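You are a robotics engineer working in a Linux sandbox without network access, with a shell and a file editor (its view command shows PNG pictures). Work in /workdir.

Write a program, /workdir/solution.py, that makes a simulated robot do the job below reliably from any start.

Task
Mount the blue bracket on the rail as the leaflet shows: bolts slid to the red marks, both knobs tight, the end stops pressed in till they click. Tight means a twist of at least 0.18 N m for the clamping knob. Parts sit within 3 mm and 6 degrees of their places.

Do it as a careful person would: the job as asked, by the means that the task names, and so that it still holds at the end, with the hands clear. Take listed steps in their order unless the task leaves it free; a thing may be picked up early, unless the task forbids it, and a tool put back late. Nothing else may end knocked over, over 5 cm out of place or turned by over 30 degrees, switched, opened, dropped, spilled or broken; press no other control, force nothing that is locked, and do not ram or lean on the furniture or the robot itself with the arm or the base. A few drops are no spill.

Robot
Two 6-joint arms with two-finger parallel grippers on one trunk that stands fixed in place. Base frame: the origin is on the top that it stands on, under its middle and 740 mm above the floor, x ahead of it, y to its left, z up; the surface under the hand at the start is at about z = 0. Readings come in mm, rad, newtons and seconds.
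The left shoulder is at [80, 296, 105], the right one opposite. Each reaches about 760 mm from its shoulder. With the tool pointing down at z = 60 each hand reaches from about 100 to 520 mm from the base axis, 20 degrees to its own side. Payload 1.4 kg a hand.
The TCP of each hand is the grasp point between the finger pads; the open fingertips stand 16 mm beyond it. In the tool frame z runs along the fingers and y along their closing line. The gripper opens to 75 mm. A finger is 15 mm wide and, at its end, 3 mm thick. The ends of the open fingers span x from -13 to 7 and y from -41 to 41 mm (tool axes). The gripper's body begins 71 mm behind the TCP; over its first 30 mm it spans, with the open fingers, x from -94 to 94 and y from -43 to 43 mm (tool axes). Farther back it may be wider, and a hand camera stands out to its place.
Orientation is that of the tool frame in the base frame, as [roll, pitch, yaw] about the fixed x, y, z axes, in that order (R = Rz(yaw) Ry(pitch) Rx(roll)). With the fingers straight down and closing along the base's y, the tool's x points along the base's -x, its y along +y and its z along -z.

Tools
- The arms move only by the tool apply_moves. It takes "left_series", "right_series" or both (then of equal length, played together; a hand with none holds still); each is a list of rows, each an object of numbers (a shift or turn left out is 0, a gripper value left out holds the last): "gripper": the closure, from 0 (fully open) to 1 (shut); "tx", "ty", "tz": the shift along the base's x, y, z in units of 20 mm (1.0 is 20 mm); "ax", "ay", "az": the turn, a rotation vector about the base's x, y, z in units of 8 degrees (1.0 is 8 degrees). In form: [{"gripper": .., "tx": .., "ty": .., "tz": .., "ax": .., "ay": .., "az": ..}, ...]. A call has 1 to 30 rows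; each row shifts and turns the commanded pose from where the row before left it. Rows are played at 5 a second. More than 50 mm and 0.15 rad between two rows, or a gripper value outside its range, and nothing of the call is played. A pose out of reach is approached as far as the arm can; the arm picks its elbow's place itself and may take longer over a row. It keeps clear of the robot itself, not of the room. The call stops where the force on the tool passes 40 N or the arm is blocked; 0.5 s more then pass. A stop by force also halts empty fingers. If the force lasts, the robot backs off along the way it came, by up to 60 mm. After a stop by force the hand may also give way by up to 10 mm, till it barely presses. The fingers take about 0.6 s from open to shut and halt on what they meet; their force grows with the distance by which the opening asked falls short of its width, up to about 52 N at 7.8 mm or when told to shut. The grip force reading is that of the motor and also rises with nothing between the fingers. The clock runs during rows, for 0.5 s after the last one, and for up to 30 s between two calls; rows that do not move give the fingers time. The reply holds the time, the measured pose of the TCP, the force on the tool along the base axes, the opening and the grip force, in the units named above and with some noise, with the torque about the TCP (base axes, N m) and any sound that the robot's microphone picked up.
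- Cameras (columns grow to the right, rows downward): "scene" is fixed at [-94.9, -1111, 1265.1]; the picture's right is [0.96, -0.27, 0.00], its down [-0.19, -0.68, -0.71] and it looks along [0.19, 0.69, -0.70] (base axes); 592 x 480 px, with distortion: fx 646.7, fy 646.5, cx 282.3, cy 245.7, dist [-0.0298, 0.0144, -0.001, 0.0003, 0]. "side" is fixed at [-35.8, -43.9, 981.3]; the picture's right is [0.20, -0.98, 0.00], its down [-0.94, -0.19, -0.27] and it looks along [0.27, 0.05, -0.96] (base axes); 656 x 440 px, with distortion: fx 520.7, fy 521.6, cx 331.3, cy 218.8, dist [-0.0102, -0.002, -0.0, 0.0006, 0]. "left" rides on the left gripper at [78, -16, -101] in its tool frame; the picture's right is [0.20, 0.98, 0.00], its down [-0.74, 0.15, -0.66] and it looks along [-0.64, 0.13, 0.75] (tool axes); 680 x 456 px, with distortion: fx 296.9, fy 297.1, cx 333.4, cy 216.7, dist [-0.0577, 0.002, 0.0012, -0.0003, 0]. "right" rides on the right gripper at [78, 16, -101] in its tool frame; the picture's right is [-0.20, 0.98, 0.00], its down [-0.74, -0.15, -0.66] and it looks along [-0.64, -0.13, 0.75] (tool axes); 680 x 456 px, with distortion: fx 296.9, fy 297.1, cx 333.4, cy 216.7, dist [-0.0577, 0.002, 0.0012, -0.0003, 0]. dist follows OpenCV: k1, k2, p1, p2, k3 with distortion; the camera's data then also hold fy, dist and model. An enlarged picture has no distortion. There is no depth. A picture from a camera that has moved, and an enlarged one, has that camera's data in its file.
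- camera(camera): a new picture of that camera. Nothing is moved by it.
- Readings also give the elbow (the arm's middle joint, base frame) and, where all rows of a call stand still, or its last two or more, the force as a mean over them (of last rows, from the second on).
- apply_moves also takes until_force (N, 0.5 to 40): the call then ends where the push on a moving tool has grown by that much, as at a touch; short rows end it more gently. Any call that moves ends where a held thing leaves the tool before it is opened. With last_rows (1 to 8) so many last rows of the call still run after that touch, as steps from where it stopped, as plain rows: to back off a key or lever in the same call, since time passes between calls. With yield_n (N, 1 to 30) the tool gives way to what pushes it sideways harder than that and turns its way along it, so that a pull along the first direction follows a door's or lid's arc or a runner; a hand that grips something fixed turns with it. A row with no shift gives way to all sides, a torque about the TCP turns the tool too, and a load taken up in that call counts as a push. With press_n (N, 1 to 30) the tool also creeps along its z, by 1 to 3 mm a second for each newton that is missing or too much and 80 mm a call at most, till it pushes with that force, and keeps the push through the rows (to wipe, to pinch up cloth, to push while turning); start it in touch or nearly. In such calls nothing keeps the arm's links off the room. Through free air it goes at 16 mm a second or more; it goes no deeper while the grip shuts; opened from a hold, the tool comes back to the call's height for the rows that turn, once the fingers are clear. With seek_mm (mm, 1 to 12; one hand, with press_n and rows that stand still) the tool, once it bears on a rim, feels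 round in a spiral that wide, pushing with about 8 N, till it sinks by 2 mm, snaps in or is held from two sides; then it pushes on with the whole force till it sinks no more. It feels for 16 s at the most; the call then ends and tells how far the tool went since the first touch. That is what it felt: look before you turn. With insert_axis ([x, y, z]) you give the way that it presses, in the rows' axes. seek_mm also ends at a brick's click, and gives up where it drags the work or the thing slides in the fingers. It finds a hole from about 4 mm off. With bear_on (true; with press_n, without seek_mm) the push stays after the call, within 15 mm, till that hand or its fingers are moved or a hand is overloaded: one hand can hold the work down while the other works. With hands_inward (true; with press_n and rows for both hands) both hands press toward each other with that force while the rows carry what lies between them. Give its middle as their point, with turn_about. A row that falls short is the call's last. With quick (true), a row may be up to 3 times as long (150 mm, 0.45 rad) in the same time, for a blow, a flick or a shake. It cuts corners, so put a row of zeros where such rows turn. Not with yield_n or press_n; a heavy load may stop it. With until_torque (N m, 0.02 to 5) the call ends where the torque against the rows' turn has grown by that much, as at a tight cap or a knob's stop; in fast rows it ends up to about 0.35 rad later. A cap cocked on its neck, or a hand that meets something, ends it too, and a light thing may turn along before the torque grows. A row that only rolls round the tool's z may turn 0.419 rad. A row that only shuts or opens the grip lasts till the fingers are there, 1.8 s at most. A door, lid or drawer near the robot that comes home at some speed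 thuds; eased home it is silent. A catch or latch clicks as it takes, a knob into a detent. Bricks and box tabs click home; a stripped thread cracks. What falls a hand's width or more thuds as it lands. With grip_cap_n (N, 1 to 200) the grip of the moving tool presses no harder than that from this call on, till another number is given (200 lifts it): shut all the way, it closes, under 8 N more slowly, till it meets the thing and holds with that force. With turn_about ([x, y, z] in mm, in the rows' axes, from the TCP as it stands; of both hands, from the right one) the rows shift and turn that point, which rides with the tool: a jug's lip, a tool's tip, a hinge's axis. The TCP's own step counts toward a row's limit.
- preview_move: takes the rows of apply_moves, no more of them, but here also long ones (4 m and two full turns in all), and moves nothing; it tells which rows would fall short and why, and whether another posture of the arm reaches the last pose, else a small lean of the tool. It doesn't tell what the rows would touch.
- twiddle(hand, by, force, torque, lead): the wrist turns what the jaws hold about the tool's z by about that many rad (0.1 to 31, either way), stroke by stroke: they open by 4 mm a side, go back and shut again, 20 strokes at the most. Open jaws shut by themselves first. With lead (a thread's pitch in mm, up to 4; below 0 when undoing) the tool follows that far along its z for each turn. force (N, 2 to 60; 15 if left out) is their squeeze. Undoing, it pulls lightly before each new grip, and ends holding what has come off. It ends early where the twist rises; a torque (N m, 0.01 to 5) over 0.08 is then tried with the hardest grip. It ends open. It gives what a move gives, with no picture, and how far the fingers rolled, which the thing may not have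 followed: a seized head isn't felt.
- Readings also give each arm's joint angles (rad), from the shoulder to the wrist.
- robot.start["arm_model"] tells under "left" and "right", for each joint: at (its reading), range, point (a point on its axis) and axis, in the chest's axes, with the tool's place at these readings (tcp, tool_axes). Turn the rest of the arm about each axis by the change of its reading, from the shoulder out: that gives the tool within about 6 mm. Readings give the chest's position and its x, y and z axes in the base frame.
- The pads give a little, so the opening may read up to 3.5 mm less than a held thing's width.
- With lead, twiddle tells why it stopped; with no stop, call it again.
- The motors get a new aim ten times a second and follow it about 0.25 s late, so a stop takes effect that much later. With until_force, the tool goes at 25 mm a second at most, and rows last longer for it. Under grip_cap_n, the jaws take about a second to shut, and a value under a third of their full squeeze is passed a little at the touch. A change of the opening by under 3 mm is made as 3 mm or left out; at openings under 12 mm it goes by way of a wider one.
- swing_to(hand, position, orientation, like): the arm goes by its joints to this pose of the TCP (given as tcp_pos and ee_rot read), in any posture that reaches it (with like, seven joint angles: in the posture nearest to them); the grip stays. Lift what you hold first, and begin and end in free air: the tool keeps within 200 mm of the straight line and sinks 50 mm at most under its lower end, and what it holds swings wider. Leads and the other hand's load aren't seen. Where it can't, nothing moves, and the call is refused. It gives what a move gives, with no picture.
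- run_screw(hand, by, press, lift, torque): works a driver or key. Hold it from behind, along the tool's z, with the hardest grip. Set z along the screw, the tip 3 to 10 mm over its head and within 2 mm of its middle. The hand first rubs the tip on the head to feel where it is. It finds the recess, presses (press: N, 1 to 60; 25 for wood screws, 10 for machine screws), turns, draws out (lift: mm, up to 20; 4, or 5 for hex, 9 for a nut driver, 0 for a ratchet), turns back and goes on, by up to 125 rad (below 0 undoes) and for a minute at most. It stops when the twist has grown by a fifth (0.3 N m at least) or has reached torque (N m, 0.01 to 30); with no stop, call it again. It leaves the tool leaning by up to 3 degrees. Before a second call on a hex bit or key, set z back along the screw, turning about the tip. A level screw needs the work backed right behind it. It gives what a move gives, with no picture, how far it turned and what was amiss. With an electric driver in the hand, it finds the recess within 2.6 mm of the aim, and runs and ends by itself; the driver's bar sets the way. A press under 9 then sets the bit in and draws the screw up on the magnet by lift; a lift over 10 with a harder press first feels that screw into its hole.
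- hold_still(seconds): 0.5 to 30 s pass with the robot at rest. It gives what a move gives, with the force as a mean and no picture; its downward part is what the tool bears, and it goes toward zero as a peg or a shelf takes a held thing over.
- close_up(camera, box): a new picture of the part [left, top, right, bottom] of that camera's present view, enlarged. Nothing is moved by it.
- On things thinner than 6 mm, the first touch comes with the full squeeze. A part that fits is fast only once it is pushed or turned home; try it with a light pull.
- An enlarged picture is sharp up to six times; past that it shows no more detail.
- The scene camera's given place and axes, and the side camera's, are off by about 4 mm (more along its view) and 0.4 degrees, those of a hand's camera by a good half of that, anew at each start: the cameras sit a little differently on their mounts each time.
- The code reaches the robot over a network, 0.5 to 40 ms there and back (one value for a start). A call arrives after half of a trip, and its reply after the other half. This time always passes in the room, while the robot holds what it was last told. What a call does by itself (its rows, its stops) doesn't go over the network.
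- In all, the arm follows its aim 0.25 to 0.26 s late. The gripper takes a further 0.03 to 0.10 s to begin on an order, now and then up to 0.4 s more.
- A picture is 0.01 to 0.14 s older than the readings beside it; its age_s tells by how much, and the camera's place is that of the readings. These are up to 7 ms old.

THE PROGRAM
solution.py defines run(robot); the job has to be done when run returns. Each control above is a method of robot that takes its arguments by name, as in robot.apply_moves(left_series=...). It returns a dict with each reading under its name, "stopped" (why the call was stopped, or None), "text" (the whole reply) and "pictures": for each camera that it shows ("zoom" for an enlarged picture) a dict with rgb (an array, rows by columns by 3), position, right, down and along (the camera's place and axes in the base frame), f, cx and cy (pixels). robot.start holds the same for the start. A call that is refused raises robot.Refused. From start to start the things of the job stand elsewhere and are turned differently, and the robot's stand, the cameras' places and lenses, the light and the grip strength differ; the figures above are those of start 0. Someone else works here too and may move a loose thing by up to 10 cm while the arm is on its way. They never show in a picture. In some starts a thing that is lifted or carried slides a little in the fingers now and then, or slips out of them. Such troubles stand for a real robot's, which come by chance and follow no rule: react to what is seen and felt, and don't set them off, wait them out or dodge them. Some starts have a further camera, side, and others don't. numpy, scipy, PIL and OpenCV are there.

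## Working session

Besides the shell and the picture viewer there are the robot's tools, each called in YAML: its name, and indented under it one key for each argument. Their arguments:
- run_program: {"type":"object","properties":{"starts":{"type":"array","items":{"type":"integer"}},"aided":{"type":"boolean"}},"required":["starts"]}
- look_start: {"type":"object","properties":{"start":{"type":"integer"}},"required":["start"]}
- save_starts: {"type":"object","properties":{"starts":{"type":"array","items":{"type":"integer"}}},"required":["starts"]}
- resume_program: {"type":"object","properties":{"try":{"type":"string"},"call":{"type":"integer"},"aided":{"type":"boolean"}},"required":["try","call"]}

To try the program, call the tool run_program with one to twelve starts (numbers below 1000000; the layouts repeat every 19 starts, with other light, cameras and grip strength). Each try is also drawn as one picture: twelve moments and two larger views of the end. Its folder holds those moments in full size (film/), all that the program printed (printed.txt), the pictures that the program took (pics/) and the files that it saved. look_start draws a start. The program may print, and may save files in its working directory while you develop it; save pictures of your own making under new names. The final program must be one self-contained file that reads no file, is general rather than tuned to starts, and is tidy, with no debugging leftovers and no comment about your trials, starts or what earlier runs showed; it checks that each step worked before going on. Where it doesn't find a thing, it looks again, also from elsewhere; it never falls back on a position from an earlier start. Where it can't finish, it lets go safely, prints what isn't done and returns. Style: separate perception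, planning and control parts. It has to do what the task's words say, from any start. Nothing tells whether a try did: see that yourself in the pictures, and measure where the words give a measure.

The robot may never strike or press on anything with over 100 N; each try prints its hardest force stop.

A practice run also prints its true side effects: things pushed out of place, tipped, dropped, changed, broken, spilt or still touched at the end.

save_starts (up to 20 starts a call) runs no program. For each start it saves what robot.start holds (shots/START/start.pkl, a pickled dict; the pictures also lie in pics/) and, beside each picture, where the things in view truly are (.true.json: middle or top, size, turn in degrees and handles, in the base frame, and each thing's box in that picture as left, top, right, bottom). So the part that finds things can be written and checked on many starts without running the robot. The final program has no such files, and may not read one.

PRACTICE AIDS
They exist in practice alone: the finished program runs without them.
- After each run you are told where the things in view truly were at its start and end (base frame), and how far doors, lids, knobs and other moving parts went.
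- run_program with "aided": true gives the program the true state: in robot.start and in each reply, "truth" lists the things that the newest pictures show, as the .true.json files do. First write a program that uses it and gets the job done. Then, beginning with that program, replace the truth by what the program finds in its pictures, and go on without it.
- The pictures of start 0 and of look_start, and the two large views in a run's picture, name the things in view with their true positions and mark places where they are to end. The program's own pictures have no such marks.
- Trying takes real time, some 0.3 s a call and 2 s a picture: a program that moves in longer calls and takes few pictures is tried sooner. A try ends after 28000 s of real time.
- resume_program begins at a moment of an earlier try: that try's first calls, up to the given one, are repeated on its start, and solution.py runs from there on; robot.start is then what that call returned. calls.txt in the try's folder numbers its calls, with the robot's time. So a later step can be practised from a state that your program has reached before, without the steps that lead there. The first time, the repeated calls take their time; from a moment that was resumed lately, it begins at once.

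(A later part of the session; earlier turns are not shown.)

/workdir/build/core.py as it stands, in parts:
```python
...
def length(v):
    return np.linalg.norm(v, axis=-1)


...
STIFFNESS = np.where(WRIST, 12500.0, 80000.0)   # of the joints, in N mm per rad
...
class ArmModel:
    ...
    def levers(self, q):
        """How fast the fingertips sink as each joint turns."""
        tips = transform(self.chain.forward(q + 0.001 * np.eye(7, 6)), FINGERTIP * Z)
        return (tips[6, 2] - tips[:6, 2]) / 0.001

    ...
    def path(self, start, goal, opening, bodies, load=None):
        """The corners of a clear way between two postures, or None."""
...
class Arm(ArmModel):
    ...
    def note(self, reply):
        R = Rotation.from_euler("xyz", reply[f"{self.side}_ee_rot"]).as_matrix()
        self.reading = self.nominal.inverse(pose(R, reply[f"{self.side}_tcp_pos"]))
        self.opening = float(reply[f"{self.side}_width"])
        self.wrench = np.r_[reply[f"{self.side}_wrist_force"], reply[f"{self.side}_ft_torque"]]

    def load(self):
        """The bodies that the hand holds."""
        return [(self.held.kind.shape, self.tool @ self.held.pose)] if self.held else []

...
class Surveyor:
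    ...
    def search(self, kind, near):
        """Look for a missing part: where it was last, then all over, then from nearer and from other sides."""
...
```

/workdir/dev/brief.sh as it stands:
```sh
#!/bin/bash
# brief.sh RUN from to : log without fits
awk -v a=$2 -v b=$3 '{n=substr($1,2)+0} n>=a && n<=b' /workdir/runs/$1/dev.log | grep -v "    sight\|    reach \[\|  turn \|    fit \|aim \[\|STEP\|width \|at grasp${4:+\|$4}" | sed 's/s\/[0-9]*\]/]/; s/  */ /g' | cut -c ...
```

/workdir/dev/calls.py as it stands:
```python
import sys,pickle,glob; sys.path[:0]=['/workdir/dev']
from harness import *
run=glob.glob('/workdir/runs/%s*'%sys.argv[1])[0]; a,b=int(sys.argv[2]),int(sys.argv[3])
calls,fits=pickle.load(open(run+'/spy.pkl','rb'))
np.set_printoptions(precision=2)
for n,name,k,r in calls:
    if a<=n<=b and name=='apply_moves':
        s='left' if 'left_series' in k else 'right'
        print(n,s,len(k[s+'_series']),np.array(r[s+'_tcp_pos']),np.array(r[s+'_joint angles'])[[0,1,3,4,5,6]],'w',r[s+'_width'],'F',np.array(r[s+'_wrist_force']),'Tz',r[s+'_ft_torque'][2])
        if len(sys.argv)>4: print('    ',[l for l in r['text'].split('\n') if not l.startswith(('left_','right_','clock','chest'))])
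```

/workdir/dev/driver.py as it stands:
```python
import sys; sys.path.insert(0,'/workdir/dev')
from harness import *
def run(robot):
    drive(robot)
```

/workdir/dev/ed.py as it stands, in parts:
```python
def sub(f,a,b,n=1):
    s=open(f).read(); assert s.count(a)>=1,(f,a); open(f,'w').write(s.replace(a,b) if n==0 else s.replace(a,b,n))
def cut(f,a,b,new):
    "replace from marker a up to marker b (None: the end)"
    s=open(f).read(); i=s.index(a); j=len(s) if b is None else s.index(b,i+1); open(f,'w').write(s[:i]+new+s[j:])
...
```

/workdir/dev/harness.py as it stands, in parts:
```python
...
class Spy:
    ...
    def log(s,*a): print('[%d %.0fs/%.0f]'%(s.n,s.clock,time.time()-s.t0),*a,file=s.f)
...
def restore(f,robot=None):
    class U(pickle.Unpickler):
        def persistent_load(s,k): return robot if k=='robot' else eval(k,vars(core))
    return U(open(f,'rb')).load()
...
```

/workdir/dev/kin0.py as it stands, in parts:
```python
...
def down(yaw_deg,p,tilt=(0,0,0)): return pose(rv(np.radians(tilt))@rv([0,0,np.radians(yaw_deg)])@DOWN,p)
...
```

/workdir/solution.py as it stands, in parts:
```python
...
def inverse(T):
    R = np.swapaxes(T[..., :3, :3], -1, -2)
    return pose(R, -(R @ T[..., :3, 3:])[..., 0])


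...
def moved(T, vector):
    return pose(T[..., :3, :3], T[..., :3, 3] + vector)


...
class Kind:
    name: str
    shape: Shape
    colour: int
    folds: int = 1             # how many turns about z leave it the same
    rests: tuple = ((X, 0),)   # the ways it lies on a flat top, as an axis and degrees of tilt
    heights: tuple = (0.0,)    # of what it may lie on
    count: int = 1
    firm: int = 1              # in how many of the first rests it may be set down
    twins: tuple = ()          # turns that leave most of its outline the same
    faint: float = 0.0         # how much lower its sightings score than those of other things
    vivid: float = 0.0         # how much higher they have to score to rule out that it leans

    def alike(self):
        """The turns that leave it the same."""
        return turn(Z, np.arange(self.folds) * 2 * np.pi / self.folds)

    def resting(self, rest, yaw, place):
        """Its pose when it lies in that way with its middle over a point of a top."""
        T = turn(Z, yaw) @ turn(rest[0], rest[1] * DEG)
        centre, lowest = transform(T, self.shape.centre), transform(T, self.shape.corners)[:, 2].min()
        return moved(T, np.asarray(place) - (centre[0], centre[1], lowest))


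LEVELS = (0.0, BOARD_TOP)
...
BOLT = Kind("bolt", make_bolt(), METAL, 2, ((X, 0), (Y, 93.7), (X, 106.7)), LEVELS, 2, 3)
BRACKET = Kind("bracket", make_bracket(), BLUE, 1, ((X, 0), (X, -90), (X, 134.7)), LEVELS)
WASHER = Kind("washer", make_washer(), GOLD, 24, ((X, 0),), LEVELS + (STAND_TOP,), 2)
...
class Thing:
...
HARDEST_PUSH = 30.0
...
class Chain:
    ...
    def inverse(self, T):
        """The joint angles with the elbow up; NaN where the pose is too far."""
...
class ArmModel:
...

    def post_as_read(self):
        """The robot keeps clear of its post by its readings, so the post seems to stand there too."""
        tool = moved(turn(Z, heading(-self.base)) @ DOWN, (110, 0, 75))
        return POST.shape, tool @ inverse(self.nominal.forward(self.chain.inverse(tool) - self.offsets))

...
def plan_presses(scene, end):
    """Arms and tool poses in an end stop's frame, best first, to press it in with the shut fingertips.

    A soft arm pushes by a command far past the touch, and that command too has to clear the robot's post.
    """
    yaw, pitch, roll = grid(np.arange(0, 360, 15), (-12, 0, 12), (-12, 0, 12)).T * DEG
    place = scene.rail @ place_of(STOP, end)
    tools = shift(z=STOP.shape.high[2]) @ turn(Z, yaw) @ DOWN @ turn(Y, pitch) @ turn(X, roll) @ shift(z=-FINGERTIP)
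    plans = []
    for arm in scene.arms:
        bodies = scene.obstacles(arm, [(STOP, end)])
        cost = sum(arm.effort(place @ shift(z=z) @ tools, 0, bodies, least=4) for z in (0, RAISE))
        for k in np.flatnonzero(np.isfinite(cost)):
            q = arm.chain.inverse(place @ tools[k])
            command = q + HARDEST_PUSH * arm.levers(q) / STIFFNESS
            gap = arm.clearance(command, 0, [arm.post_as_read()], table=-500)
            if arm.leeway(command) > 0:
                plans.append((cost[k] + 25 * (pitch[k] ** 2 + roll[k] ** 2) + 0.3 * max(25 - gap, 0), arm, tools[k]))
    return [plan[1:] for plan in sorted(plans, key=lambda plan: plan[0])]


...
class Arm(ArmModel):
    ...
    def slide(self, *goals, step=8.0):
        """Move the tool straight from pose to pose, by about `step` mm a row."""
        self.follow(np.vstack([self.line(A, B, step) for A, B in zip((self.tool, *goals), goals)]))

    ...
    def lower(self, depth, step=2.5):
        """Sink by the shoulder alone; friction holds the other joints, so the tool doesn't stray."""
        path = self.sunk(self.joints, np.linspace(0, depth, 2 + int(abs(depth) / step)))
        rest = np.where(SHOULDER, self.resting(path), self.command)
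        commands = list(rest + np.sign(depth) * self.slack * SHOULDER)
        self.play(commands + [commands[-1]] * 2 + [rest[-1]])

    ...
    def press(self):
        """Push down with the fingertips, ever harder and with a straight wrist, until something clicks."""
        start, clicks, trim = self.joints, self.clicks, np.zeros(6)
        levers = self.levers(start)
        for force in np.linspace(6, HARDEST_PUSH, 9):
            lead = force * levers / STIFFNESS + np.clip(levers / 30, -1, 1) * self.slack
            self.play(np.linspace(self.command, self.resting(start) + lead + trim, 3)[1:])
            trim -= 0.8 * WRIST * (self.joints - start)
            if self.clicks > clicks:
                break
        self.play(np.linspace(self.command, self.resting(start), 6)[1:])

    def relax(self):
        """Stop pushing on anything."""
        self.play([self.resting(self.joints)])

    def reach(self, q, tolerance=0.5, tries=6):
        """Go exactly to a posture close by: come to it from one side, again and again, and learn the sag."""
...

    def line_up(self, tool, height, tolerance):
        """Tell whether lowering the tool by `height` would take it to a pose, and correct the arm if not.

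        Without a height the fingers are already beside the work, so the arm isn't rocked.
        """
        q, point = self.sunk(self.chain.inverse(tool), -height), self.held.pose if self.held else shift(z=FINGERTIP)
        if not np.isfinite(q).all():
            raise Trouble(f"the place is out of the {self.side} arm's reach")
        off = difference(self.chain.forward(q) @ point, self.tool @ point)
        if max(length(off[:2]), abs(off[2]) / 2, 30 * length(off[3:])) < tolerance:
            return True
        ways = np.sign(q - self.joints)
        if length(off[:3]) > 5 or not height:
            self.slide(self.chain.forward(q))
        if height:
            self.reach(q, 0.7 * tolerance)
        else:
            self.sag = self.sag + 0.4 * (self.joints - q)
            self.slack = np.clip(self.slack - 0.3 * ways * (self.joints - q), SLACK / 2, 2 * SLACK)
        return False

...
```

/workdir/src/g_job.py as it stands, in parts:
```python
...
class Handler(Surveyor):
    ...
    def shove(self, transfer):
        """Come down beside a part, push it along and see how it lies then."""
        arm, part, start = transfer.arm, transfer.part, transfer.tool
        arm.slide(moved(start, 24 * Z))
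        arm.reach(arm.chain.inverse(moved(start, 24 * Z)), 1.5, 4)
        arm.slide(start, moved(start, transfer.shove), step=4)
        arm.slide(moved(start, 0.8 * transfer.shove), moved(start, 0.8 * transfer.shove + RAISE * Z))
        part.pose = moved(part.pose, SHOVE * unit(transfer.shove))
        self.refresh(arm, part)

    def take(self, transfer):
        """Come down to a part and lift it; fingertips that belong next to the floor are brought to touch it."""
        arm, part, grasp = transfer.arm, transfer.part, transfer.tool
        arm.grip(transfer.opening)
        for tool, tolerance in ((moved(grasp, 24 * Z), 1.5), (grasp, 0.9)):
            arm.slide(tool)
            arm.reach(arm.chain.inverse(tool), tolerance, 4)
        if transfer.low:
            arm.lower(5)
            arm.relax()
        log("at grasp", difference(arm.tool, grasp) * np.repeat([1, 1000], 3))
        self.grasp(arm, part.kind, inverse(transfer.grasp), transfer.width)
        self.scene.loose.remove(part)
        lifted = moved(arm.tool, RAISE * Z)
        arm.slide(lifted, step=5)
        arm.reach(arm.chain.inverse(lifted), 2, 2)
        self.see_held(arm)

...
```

View /workdir/tmp/m.png

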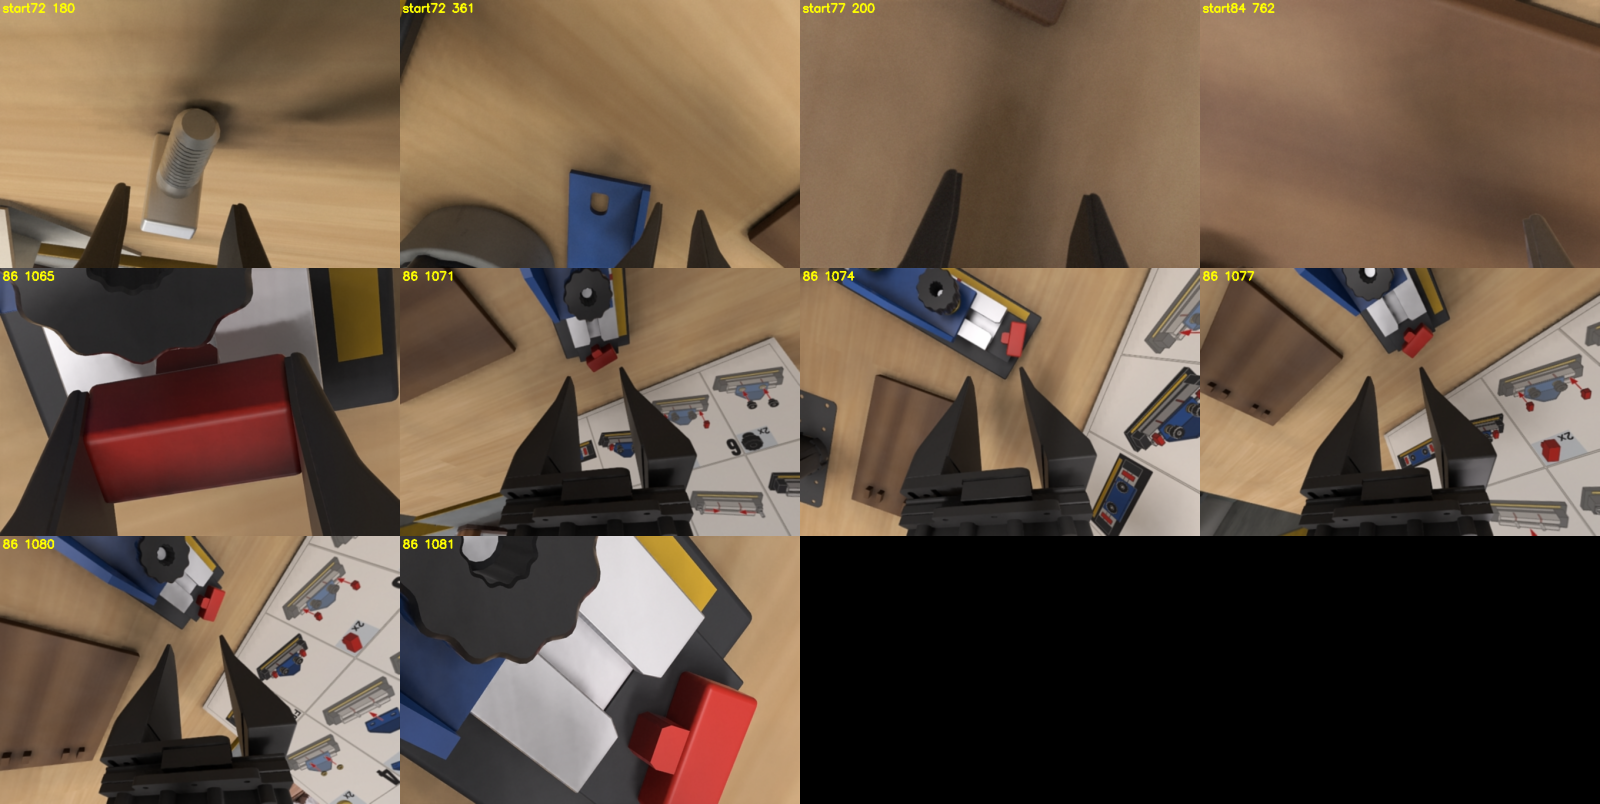

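```bash
cd /workdir; python dev/calls.py 034_start86 1060 1072; dev/brief.sh 034_start86 1000 1030 "locate\|press "| head; grep -h "lowered" runs/03[04]_start*/dev.log | grep "\[ *-\?7[0-9]\.\|\[ *-\?8[0-9]\." | awk '{print $NF}' | tr -d ']' | sort -n | tr '\n' ' '; awk '{n=substr($1,2)+0} n>=1052 && n<=1068' runs/034_start86/dev.log | cut -c1-170
```

```text
1060 right 11 [274.5 -31.4  86.9] [0.78 0.34 1.58 1.19 1.55 1.02] w 31.0 F [-0.3  0.5 -0.1] Tz -0.02
1063 right 11 [272.7 -31.6  85.3] [0.78 0.34 1.59 1.19 1.56 1.02] w 31.0 F [-1.2  0.1 -1.1] Tz -0.06
1064 right 11 [273.3 -30.9  85.8] [0.78 0.34 1.59 1.19 1.55 1.01] w 31.0 F [ 0.9 -0.6  0. ] Tz 0.0
1067 right 10 [275.2 -32.4  74.9] [0.78 0.37 1.59 1.19 1.56 1.01] w 31.0 F [-1.7 -0.6  2. ] Tz 0.02
1068 right 1 [280.1 -36.   77.2] [0.74 0.37 1.58 1.19 1.51 0.98] w 31.0 F [-2.1  3.6 -1.5] Tz -0.05
1069 right 1 [288.  -40.7  77.3] [0.72 0.37 1.58 1.18 1.52 0.97] w 39.2 F [ 0.2  2.5 -1.5] Tz -0.05
1070 right 13 [289.7 -44.8 120.3] [0.72 0.24 1.58 1.19 1.54 0.96] w 38.9 F [ 0.8  0.7 -0.2] Tz 0.01
[1002 1675] held 1.16 [ 0. 0. -0.1 1. 3.7 -2.3]
[1007 1683] held 1.16 [-0.1 -0. 0.2 0.9 4.2 7.6]
[1009 1686] lowered [77.4 0.4 53.9]
[1014 1690] mounted end stop 1 1.12 [-0.4 -0.2 0.1 3.8 -2.5 -0.6]
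[1018 1698] mounted end stop 1 1.15 [ 1. -0.6 0.4 3.2 0.9 -0.2]
[1024 1709] mounted end stop 1 1.14 [ 1. -0.7 0.3 2.2 1.2 -0.5]
[1029 1714] ! apply_moves None heard: snap
    52.9 53.1 53.3 53.5 53.5 53.5 53.6 53.6 53.6 53.6 53.6 53.7 53.7 53.7 53.8 53.8 53.8 53.9 53.9 53.9 53.9 53.9 54.1 54.1 54.2 54.2 54.2 54.3 54.3 54.3 54.4 54.4 54.4 54.5 54.5 54.8 54.9 54.9 55.3 55.4 55.8 59.3 [1052 1764s/2505]     sight STOP pic 1052 sup 0.80 col 0.98 strain 0.2 score 1.19 [279.4 -32.5  97.5] tilt 0.5 0.0s
[1052 1764s/2505] held 1.19 [-0.2  0.   0.3  0.5  4.7 -1.1]
[1053 1764s/2507]     sight RAIL pic 1053 sup 0.82 col 0.84 strain 0.2 score 1.16 [201.5 -18.9  27. ] tilt 0.1 0.1s
[1053 1764s/2507] aim [ -0.7   0.3 -28.4  10.9 -21.6  -1.8]
[1055 1769s/2512]     reach [1.03, -2.49, -0.64] [ -5.8  25.9  -4.5 -15.9  11.5  -5.2]
[1056 1772s/2515]     reach [-1.57, 0.54, -0.29] [ -3.6  24.4  -1.5 -16.9  10.1  -2.3]
[1057 1775s/2518]     reach [0.41, 0.82, 0.23] [ -2.8  27.6  -6.3 -13.7  10.9  -1.5]
[1058 1777s/2521]     reach [0.01, 1.03, -0.1] [ -2.4  27.6  -5.9 -15.5   9.9   0.6]
[1059 1780s/2524]     reach [0.92, -0.98, -0.16] [ -4.7  25.5  -2.8 -18.8   9.6  -2.3]
[1060 1783s/2527]     reach [0.5, 0.72, 1.01] [ -4.9  26.   -6.  -17.3   8.7  -1.3]
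[1061 1783s/2528]     sight STOP pic 1061 sup 0.82 col 0.97 strain 0.0 score 1.21 [279.2 -31.4  70. ] tilt 1.1 0.0s
[1061 1783s/2528] held 1.21 [-0.1 -0.   0.1  0.4  0.7  2.6]
[1062 1783s/2529]     sight RAIL pic 1062 sup 0.82 col 0.78 strain 0.1 score 1.13 [201.2 -18.1  27.1] tilt 0.1 0.1s
[1062 1783s/2529] aim [-0.8  0.2 -0.9 -1.4  0.8  6. ]
[1063 1786s/2532]     reach [-0.94, -0.36, -0.66] [ -3.6  26.1  -4.6 -16.6  10.3   0. ]
[1064 1789s/2535]     reach [-0.34, 0.33, -0.18] [ -3.   26.7  -5.1 -16.4  10.2  -1. ]
[1065 1789s/2536]     sight STOP pic 1065 sup 0.79 col 0.97 strain 0.0 score 1.17 [278.1 -31.   68.8] tilt 0.9 0.0s
[1065 1789s/2536] held 1.17 [-0.1 -0.   0.1  0.8  0.5  0.5]
[1066 1789s/2537]     sight RAIL pic 1066 sup 0.82 col 0.77 strain 0.1 score 1.13 [201.4 -18.3  27.2] tilt 0.1 0.1s
[1066 1789s/2537] aim [ 0.5 -0.4  0.4  1.1 -2.2 -2.5]
[1067 1791s/2541] lowered [-79.8   0.7  53.7]
```

```bash
cd /workdir; awk '{n=substr($1,2)+0} n>=1033 && n<=1052' runs/034_start86/dev.log | cut -c1-170; python dev/calls.py 034_start86 1033 1050; python - <<'E'
import glob,re,numpy as np
# sag at grasp time, and last sag before the release, over all dev runs
rows=[]
for f in sorted(glob.glob('/workdir/runs/03[04]_start*/dev.log')):
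    last=None; n=0
    for l in open(f):
        m=re.search(r'reach \[.*?\] \[(.*?)\]',l)
        if m: last=np.array(m.group(1).split(),float)
        if 'at grasp' in l: rows.append((abs(last).max(),f.split('/')[-2],l.split()[0],last.tolist(),l.split('at grasp')[1].strip()))
rows.sort(reverse=True); print(len(rows)); [print(r) for r in rows[:14]]
E
```

```text
[1033 1719s/2464]     sight STOP pic 1033 sup 0.76 col 0.95 strain 1.5 score 1.13 [124.6  -2.9  57.7] tilt 0.2 0.0s
[1033 1719s/2464] mounted end stop 1 1.13 [ 0.5 -0.6 -0.7  2.2 -2.4  0.8]
[1033 1719s/2464] DONE end stop 1
[1033 1719s/2464] STEP [('end stop', -1)] 
[1033 1719s/2464] plan end stop right 3.6 end -1 lean 0 [ 187.2 -315.5   79.7] 44.0 None
[1037 1730s/2473]     locate STOP pic 1037 sup 0.74 col 0.99 strain 0.0 score 1.14 [ 187.1 -315.6   24.5] tilt 0.6 1.0s
[1037 1730s/2474]     sight STOP pic 1037 sup 0.74 col 0.99 strain 0.1 score 1.14 [ 187.1 -315.6   24.4] tilt 0.6 0.0s
[1037 1730s/2474]     settled STOP pic 1037 sup 0.74 col 0.98 strain 0.1 score 1.13 [ 187.1 -315.6   24.6] tilt 0.1 0.0s
[1037 1730s/2474] plan end stop right 2.1 end -1 lean 0 [ 187.1 -314.6   79.6] 44.0 None
[1040 1737s/2478]     reach [5.19, 6.13, -1.47] [ 47.   35.1   7.  -31.4  10.4  52.4]
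[1041 1739s/2480]     reach [-0.36, 1.34, -1.08] [ 53.5  34.8  10.3 -32.9  10.9  55.2]
[1043 1744s/2483]     reach [1.08, -0.04, -0.98] [ 55.3  38.5  11.  -37.3  10.8  56.9]
[1044 1747s/2485]     reach [-0.06, 0.17, 0.03] [ 56.   37.8  11.2 -37.3  11.   56.7]
[1044 1747s/2485] at grasp [-0.1  0.2  0.  -1.  -0.9  2.1]
[1045 1748s/2486] width 31.0 32.0
[1047 1753s/2492]     reach [-1.09, -0.7, 1.22] [ 49.9  34.4   9.4 -33.3  10.4  49.9]
[1048 1753s/2493]     sight STOP pic 1048 sup 0.80 col 0.98 strain 1.7 score 1.19 [ 186.1 -317.5   66.2] tilt 0.1 0.0s
[1048 1753s/2493] held 1.19 [-1.4 -0.1 -0.4  0.2  1.5  5.9]
[1050 1762s/2502]     reach [13.1, -14.71, 7.86] [  2.1  26.8  -8.7 -13.8  13.5   7. ]
[1051 1764s/2505]     reach [0.81, -0.38, -0.16] [  0.4  28.7 -10.7 -12.5  12.2   4.5]
[1052 1764s/2505]     sight STOP pic 1052 sup 0.80 col 0.98 strain 0.2 score 1.19 [279.4 -32.5  97.5] tilt 0.5 0.0s
[1052 1764s/2505] held 1.19 [-0.2  0.   0.3  0.5  4.7 -1.1]
1034 right 1 [121.7 -10.1 128.9] [ 1.44  0.07  1.72  1.19  1.54 -0.67] w 44.2 F [0.  1.2 2.1] Tz -0.04
1035 right 30 [ 346.7 -338.3  226.6] [-0.26 -0.14  1.58  1.33  1.58  1.06] w 44.2 F [ 1.2  1.3 -2.9] Tz 0.05
1036 right 13 [ 192.5 -314.3   76.6] [-0.41 -0.51  2.39  1.26  1.58  1.23] w 44.2 F [-1.1 -0.6 -1.7] Tz -0.03
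1038 right 1 [ 192.6 -313.8   76.6] [-0.41 -0.51  2.39  1.26  1.58  1.23] w 44.2 F [-1.7 -1.  -1.4] Tz 0.05
1039 right 6 [ 194.6 -309.3   61. ] [-0.39 -0.48  2.44  1.2   1.56  1.23] w 44.2 F [ 0.9 -0.5 -0.1] Tz 0.01
1040 right 11 [ 195.3 -309.1   61.1] [-0.38 -0.48  2.44  1.2   1.57  1.24] w 44.2 F [ 1.8  0.8 -0.3] Tz 0.01
1041 right 11 [ 190.  -313.9   61.5] [-0.44 -0.5   2.45  1.2   1.56  1.18] w 44.2 F [ 0.9 -1.  -0.6] Tz 0.0
1042 right 7 [ 191.1 -316.4   39.4] [-0.46 -0.48  2.53  1.09  1.55  1.16] w 44.2 F [ 1.  -1.8  0.2] Tz 0.01
1043 right 11 [ 191.  -315.    37.7] [-0.45 -0.48  2.54  1.09  1.55  1.18] w 44.2 F [-0.4 -0.4 -1.1] Tz 0.0
1044 right 11 [ 189.9 -314.8   38.7] [-0.45 -0.48  2.54  1.09  1.55  1.18] w 44.2 F [-0.2  1.  -0.9] Tz 0.0
1045 right 1 [ 190.  -314.8   38.7] [-0.45 -0.48  2.54  1.09  1.55  1.18] w 31.0 F [ 2.  -0.3 -0.3] Tz 0.01
1046 right 13 [ 188.5 -314.6   80.8] [-0.45 -0.54  2.39  1.28  1.55  1.17] w 31.0 F [-0.6  0.8 -0.8] Tz -0.02
1047 right 11 [ 189.7 -316.    79.8] [-0.46 -0.52  2.39  1.27  1.55  1.16] w 31.0 F [2.2 1.  2.1] Tz -0.05
1049 right 24 [289.9 -42.4 121.2] [0.72 0.35 1.43 1.34 1.54 0.96] w 31.0 F [ 1.6  0.1 -0.3] Tz -0.03
1050 right 11 [288.  -46.4 122.1] [0.72 0.34 1.44 1.35 1.55 0.97] w 31.0 F [-0.6 -0.5 -0.6] Tz -0.02
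256
(np.float64(70.0), '034_start91', '[428', [-26.4, -34.2, -32.6, 70.0, -70.0, -21.5], '[ -0.5  -0.9   5.9 -22.1  -8.9   5.3]')
(np.float64(70.0), '034_start91', '[308', [-29.7, -35.9, -36.6, 70.0, -70.0, -20.4], '[ -0.1   0.1   6.  -17.9 -12.    3.8]')
(np.float64(70.0), '034_start72', '[162', [-13.6, -35.1, -32.7, 70.0, -9.0, -3.5], '[ -0.7  -3.1   7.6 -41.6   9.5   4.7]')
(np.float64(56.7), '034_start86', '[1044', [56.0, 37.8, 11.2, -37.3, 11.0, 56.7], '[-0.1  0.2  0.  -1.  -0.9  2.1]')
(np.float64(56.0), '034_start86', '[971', [26.4, 54.1, 5.8, -56.0, 23.1, 21.4], '[ 0.   0.3  0.4 -1.5 -0.5 -2.3]')
(np.float64(49.6), '030_start39', '[134', [-5.7, -8.4, -15.0, 49.6, -15.1, 0.8], '[-1.2 -1.3  2.6 -9.   0.9  0.9]')
(np.float64(45.7), '030_start42', '[1121', [4.7, 45.7, -4.1, -16.4, 5.9, 5.8], '[ 0.5 -0.1 -0.  -0.2  2.1 -0.8]')
(np.float64(45.3), '034_start86', '[948', [16.6, 42.3, 8.2, -45.3, 5.1, 19.9], '[ 0.5 -0.5 -0.4 -2.5  4.  -0.3]')
(np.float64(44.7), '030_start46', '[1229', [-13.0, 44.7, -32.5, 4.7, -0.9, -0.5], '[ 0.5  0.2  1.   1.5 -2.1 -3.5]')
(np.float64(43.9), '030_start48', '[1064', [-7.7, 12.2, -37.6, 43.9, -17.5, -14.5], '[ 0.8 -0.2  2.2  4.9 -9.5 -5.2]')
(np.float64(43.3), '030_start56', '[186', [2.2, -13.5, -11.8, 43.3, -26.0, 1.1], '[-1.3 -0.8  1.5 -3.   4.6 -3.9]')
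(np.float64(43.2), '034_start86', '[334', [36.2, -4.7, 2.1, 10.8, 11.5, 43.2], '[-0.4 -0.2  0.3  1.2 -4.1 -1.8]')
(np.float64(39.5), '030_start42', '[1065', [6.5, 39.5, -10.7, -11.4, 3.7, 7.1], '[ 0.2  0.2 -0.6 -1.8  1.8  2.3]')
(np.float64(35.6), '030_start42', '[705', [-3.0, 35.6, -8.2, -6.4, 1.3, -4.6], '[ 0.4 -0.2  0.1 -1.8 -1.5  0.2]')
```

```bash
cd /workdir; cat > dev/loadsag.py <<'E'
import sys,re; sys.path.insert(0,'/workdir/dev')
from show import *
core.log=lambda *a:None
for d in sorted(glob.glob('/workdir/runs/03[04]_start*')):
    L=open(d+'/dev.log').read().split('\n'); calls={c[0]:c for c in pickle.load(open(d+'/spy.pkl','rb'))[0]}
    job=restore(sorted(glob.glob(d+'/step*.pkl'),key=lambda f:int(f.split('step')[-1][:-4]))[-1])
    sag=lambda l:np.array(re.search(r'reach \[.*?\] \[(.*?)\]',l).group(1).split(),float)
    for i,l in enumerate(L):
        if re.search(r'width [\d.]+ 5.0',l):
            before=sag([x for x in L[:i] if ' reach [' in x][-1]); aft=[x for x in L[i:i+4] if ' reach [' in x]
            if not aft: continue
            n=int(l[1:].split()[0]); side=[k for k in calls[n][2] if 'series' in k][0].split('_')[0]; arm=[a for a in job.arms if a.side==side][0]; arm.note(calls[n][3])
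            m=arm.levers(arm.joints)/STIFFNESS*1000; dlt=sag(aft[-1])-before
            print(d[-11:],dlt,'per N',m,'W %.1f'%(dlt@m/(m@m)))
# how far the hand moved at each release
print()
rows=[]
for d in sorted(glob.glob('/workdir/runs/03[04]_start*')):
    cs=[c for c in pickle.load(open(d+'/spy.pkl','rb'))[0] if c[1]=='apply_moves']
    for a,b,c in zip(cs,cs[1:],cs[2:]):
        k=[k for k in c[2] if 'series' in k][0]; s=k.split('_')[0]
        if k in b[2] and len(c[2][k])==1 and 'gripper' in c[2][k][0] and len(b[2][k])<=2 and 'gripper' not in b[2][k][0] and abs(c[3][s+'_width']-b[3][s+'_width']-8)<1.2 and c[3][s+'_grip_force']<b[3][s+'_grip_force']-5:
            dd=np.array(c[3][s+'_tcp_pos'])-a[3][s+'_tcp_pos']; rows.append((length(dd[:2]),dd[2],b[3][s+'_width'],d[-11:],c[0]))
rows.sort(reverse=True); print(len(rows),np.percentile([r[0] for r in rows],[50,75,90,97])); [print('%.1f dz %.1f w %.0f %s %d'%r) for r in rows[:16]]
E
python dev/loadsag.py; grep -n "empty_sag" src/*.py
```

```text
030_start39 [  3.8   8.3  13.8 -19.8  11.1   5.1] per N [ 0.   3.7  2.4 -4.3  1.2 -0.1] W 4.1
030_start39 [-1.9 16.7  4.7  3.1  5.2 -3.4] per N [ 0.1  4.6  3.  -0.7  0.6 -0. ] W 2.9
030_start41 [ -1.7   9.3  10.    1.7 -10.   -3. ] per N [ 0.   2.7  2.9 -0.6 -1.2 -0. ] W 3.7
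030_start42 [ -1.1   7.2  10.1 -12.   18.8   0.8] per N [ 0.   2.9  2.6 -2.2  5.   0. ] W 3.7
030_start43 [ -0.6  16.6   8.6 -20.8   1.3  -2.5] per N [ 0.   3.7  2.4 -4.4  2.   0. ] W 4.1
030_start44 [  0.5  12.5   2.3 -12.3   4.2  -4.3] per N [ 0.   3.7  2.6 -3.1  0.2 -0.5] W 3.1
030_start45 [ 0.7 13.3  5.1  3.2 13.5  3.7] per N [ 0.   3.2  3.1  0.7  3.3 -0. ] W 3.4
030_start45 [-5.1 16.7  7.5 -5.9 -6.5 -4.4] per N [ 0.   3.7  3.  -0.4 -1.4 -0. ] W 3.9
030_start46 [-2.1 13.2 10.2 -6.2 -3.5 -3.6] per N [ 0.1  3.6  2.9 -0.6 -1.2 -0. ] W 3.6
030_start47 [  1.1   2.4  17.4 -19.4 -14.1  -1. ] per N [ 0.   3.1  2.5 -3.3 -4.7 -0. ] W 3.7
030_start48 [  1.7  10.1  12.9 -11.8 -10.7   2.8] per N [ 0.   2.7  2.6 -2.8 -2.2 -0. ] W 4.4
030_start49 [ 0.7 13.7  8.4  9.3 -4.3  1.8] per N [0.1 3.9 3.3 1.9 0.  0. ] W 3.3
030_start50 [  1.   13.3   5.8  -6.6 -10.6  -1.2] per N [ 0.1  3.4  2.7 -1.7 -3.2 -0. ] W 3.3
034_start72 [-0.4 10.2  8.2 -6.9 -3.2 -1. ] per N [ 0.   2.6  2.9 -0.6 -1.2 -0. ] W 3.4
034_start72 [ 1.2 20.5  5.2 -8.5 -9.9  2.9] per N [ 0.   4.5  2.8 -1.7 -3.   0. ] W 3.8
034_start73 [-0.2 15.  14.6 -1.7  5.   0.5] per N [ 0.   4.3  3.  -0.5  1.2  0. ] W 3.9
034_start73 [ 0.3 13.3 13.4 -6.1  8.6 -0.8] per N [ 0.1  4.6  3.  -0.6  0.5 -0. ] W 3.6
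034_start74 [ -0.4   9.2  11.7 -15.1 -17.7  -0.3] per N [ 0.   2.8  2.3 -4.2 -4.  -0. ] W 4.0
034_start77 [  2.6  15.4   7.3 -27.   12.4   3.9] per N [ 0.   3.7  2.  -6.7  1.4 -0. ] W 4.2
034_start78 [-0.5  5.5 12.7 -4.3  8.2 -0.1] per N [ 0.   3.   3.1  0.2  1.5 -0. ] W 3.2
034_start83 [-0.3  4.  16.6 -2.4 17.4 -1.5] per N [0.  3.2 3.1 0.6 3.3 0. ] W 3.9
034_start84 [-0.4 12.   6.2 -1.3 -1.3 -1.8] per N [ 0.1  3.6  2.9 -0.6 -1.2 -0. ] W 2.7
034_start86 [ -3.1   3.7  14.5  -8.1 -13.6  -4.2] per N [ 0.   2.7  2.6 -2.8 -2.2  0. ] W 3.8
034_start89 [ -3.    9.5   8.7 -14.6  15.2   2.4] per N [ 0.   2.8  2.2 -4.9  3.   0. ] W 3.6
034_start93 [ -2.    7.7  10.3 -11.2 -18.3  -2.1] per N [ 0.   2.8  2.3 -4.  -3.9 -0. ] W 3.6
034_start96 [  0.5  15.5   7.4 -27.9  11.9   2.3] per N [ 0.   3.7  2.  -6.8  1.5 -0.1] W 4.2

1184 [0.9 1.4 1.9 2.5]
15.3 dz 2.4 w 31 034_start86 1069
7.8 dz 2.5 w 23 034_start86 365
6.6 dz -1.5 w 8 034_start72 174
6.6 dz 0.0 w 31 034_start86 1011
6.5 dz 0.1 w 23 030_start43 347
6.0 dz 1.8 w 31 034_start83 1279
5.9 dz -0.8 w 31 030_start42 1083
5.7 dz 0.9 w 8 030_start39 146
5.2 dz 0.2 w 31 034_start72 1218
5.0 dz 0.6 w 31 030_start47 1123
4.0 dz -1.3 w 8 034_start91 439
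3.9 dz -0.8 w 31 034_start86 672
3.8 dz -4.3 w 24 030_start45 426
3.8 dz -0.3 w 8 034_start89 226
3.6 dz -1.5 w 24 034_start83 380
3.6 dz -0.1 w 23 034_start74 387
src/e_control.py:29:        self.sag = self.empty_sag = np.zeros(6)
src/g_job.py:95:        arm.held, arm.width, arm.empty_sag = Thing(kind, in_hand), width, arm.sag
src/g_job.py:110:        arm.sag = arm.empty_sag
```

```bash
cd /workdir; cat > tmp/e.py <<'E'
import sys; sys.path.insert(0,'/workdir/dev')
from ed import *
sub(B,'''    vivid: float = 0.0         # how much higher they have to score to rule out that it leans
''','''    vivid: float = 0.0         # how much higher they have to score to rule out that it leans
    weight: float = 0.0        # in N, where it is enough to bend an arm
''')
sub(B,'(X, 134.7)), LEVELS)','(X, 134.7)), LEVELS, weight=3.6)')
sub(D,'''    def post_as_read(self):''','''    def bending(self, q, force):
        """How far the joints give way under a force that pulls the fingertips down."""
        return force * self.levers(q) / STIFFNESS

    def post_as_read(self):''')
sub(D,'command = q + HARDEST_PUSH * arm.levers(q) / STIFFNESS','command = q + arm.bending(q, HARDEST_PUSH)')
sub(Ec,'self.sag = self.empty_sag = np.zeros(6)','self.sag = np.zeros(6)')
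sub(Ec,'''        levers = self.levers(start)
        for force in np.linspace(6, HARDEST_PUSH, 9):
            lead = force * levers / STIFFNESS + np.clip(levers / 30, -1, 1) * self.slack
''','''        for force in np.linspace(6, HARDEST_PUSH, 9):
            lead = self.bending(start, force) + np.clip(self.levers(start) / 30, -1, 1) * self.slack
''')
sub(G,'''        arm.held, arm.width, arm.empty_sag = Thing(kind, in_hand), width, arm.sag
''','''        arm.held, arm.width = Thing(kind, in_hand), width
        arm.sag = arm.sag + arm.bending(arm.joints, kind.weight)
''')
sub(G,'arm.sag = arm.empty_sag','arm.sag = arm.sag - arm.bending(arm.joints, arm.held.kind.weight)')
cut(G,'''        for tool, tolerance in ((moved(grasp, 24 * Z), 1.5), (grasp, 0.9)):''','''        log("at grasp"''','''        self.go(arm, moved(grasp, 24 * Z), 1.5)
        free_sag = arm.sag
        self.go(arm, grasp, 0.9)
        if transfer.low:
            arm.lower(5)
            arm.sag = free_sag
            arm.relax()
''')
sub(G,'''        self.go(arm, moved(grasp, 24 * Z), 1.5)''','''        arm.go(moved(grasp, 24 * Z), 1.5)''')
sub(G,'''        self.go(arm, grasp, 0.9)''','''        arm.go(grasp, 0.9)''')
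sub(G,'''        arm.slide(moved(start, 24 * Z))
        arm.reach(arm.chain.inverse(moved(start, 24 * Z)), 1.5, 4)
''','''        arm.go(moved(start, 24 * Z), 1.5)
''')
sub(Ec,'''    def line_up(self, tool, height, tolerance):''','''    def go(self, tool, tolerance):
        """Move the tool straight to a pose, and then exactly."""
        self.slide(tool)
        self.reach(self.chain.inverse(tool), tolerance, 4)

    def line_up(self, tool, height, tolerance):''')
E
python tmp/e.py; python tools/build.py; python dev/lint.py | grep -v "unused local"; sed -n 60,115p src/g_job.py; cp dev/driver.py solution.py
```

```text
2515 lines
long lines []
        part.pose = nearest_alike(kind, T, part.pose)

    def shove(self, transfer):
        """Come down beside a part, push it along and see how it lies then."""
        arm, part, start = transfer.arm, transfer.part, transfer.tool
        arm.go(moved(start, 24 * Z), 1.5)
        arm.slide(start, moved(start, transfer.shove), step=4)
        arm.slide(moved(start, 0.8 * transfer.shove), moved(start, 0.8 * transfer.shove + RAISE * Z))
        part.pose = moved(part.pose, SHOVE * unit(transfer.shove))
        self.refresh(arm, part)

    def take(self, transfer):
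        """Come down to a part and lift it; fingertips that belong next to the floor are brought to touch it."""
        arm, part, grasp = transfer.arm, transfer.part, transfer.tool
        arm.grip(transfer.opening)
        arm.go(moved(grasp, 24 * Z), 1.5)
        free_sag = arm.sag
        arm.go(grasp, 0.9)
        if transfer.low:
            arm.lower(5)
            arm.sag = free_sag
            arm.relax()
        log("at grasp", difference(arm.tool, grasp) * np.repeat([1, 1000], 3))
        self.grasp(arm, part.kind, inverse(transfer.grasp), transfer.width)
        self.scene.loose.remove(part)
        lifted = moved(arm.tool, RAISE * Z)
        arm.slide(lifted, step=5)
        arm.reach(arm.chain.inverse(lifted), 2, 2)
        self.see_held(arm)

    def grasp(self, arm, kind, in_hand, width):
        arm.grip(0)
        log("width", arm.opening, width)
        if not arm.grips(width):
            raise Trouble(f"the fingers missed the {kind.name}")
        arm.held, arm.width = Thing(kind, in_hand), width
        arm.sag = arm.sag + arm.bending(arm.joints, kind.weight)

    def see_held(self, arm, others=()):
        """Renew the held part's pose in the fingers, where it may have slid."""
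        kind, T, pads = arm.held.kind, arm.tool @ arm.held.pose, arm.tool @ shift(z=10)
        if not arm.grips(arm.width):
            raise Trouble(f"the {kind.name} has slipped")
        view = arm.look(around(transform(T, kind.shape.centre), kind.shape.radius + 8))
        found = in_fingers(kind, T, view, others, pads)
        log("held", "%.2f" % found.score, difference(inverse(arm.tool) @ found.pose, arm.held.pose) * np.repeat([1, 1000], 3))
        if max(found.score, found.support) < 0.28:
            raise Trouble(f"the {kind.name} isn't seen in the fingers")
        arm.held.pose = inverse(arm.tool) @ found.pose

    def release(self, arm):
        arm.sag = arm.sag - arm.bending(arm.joints, arm.held.kind.weight)
        arm.relax()
        arm.grip(arm.opening + 8)
        arm.held = None
```

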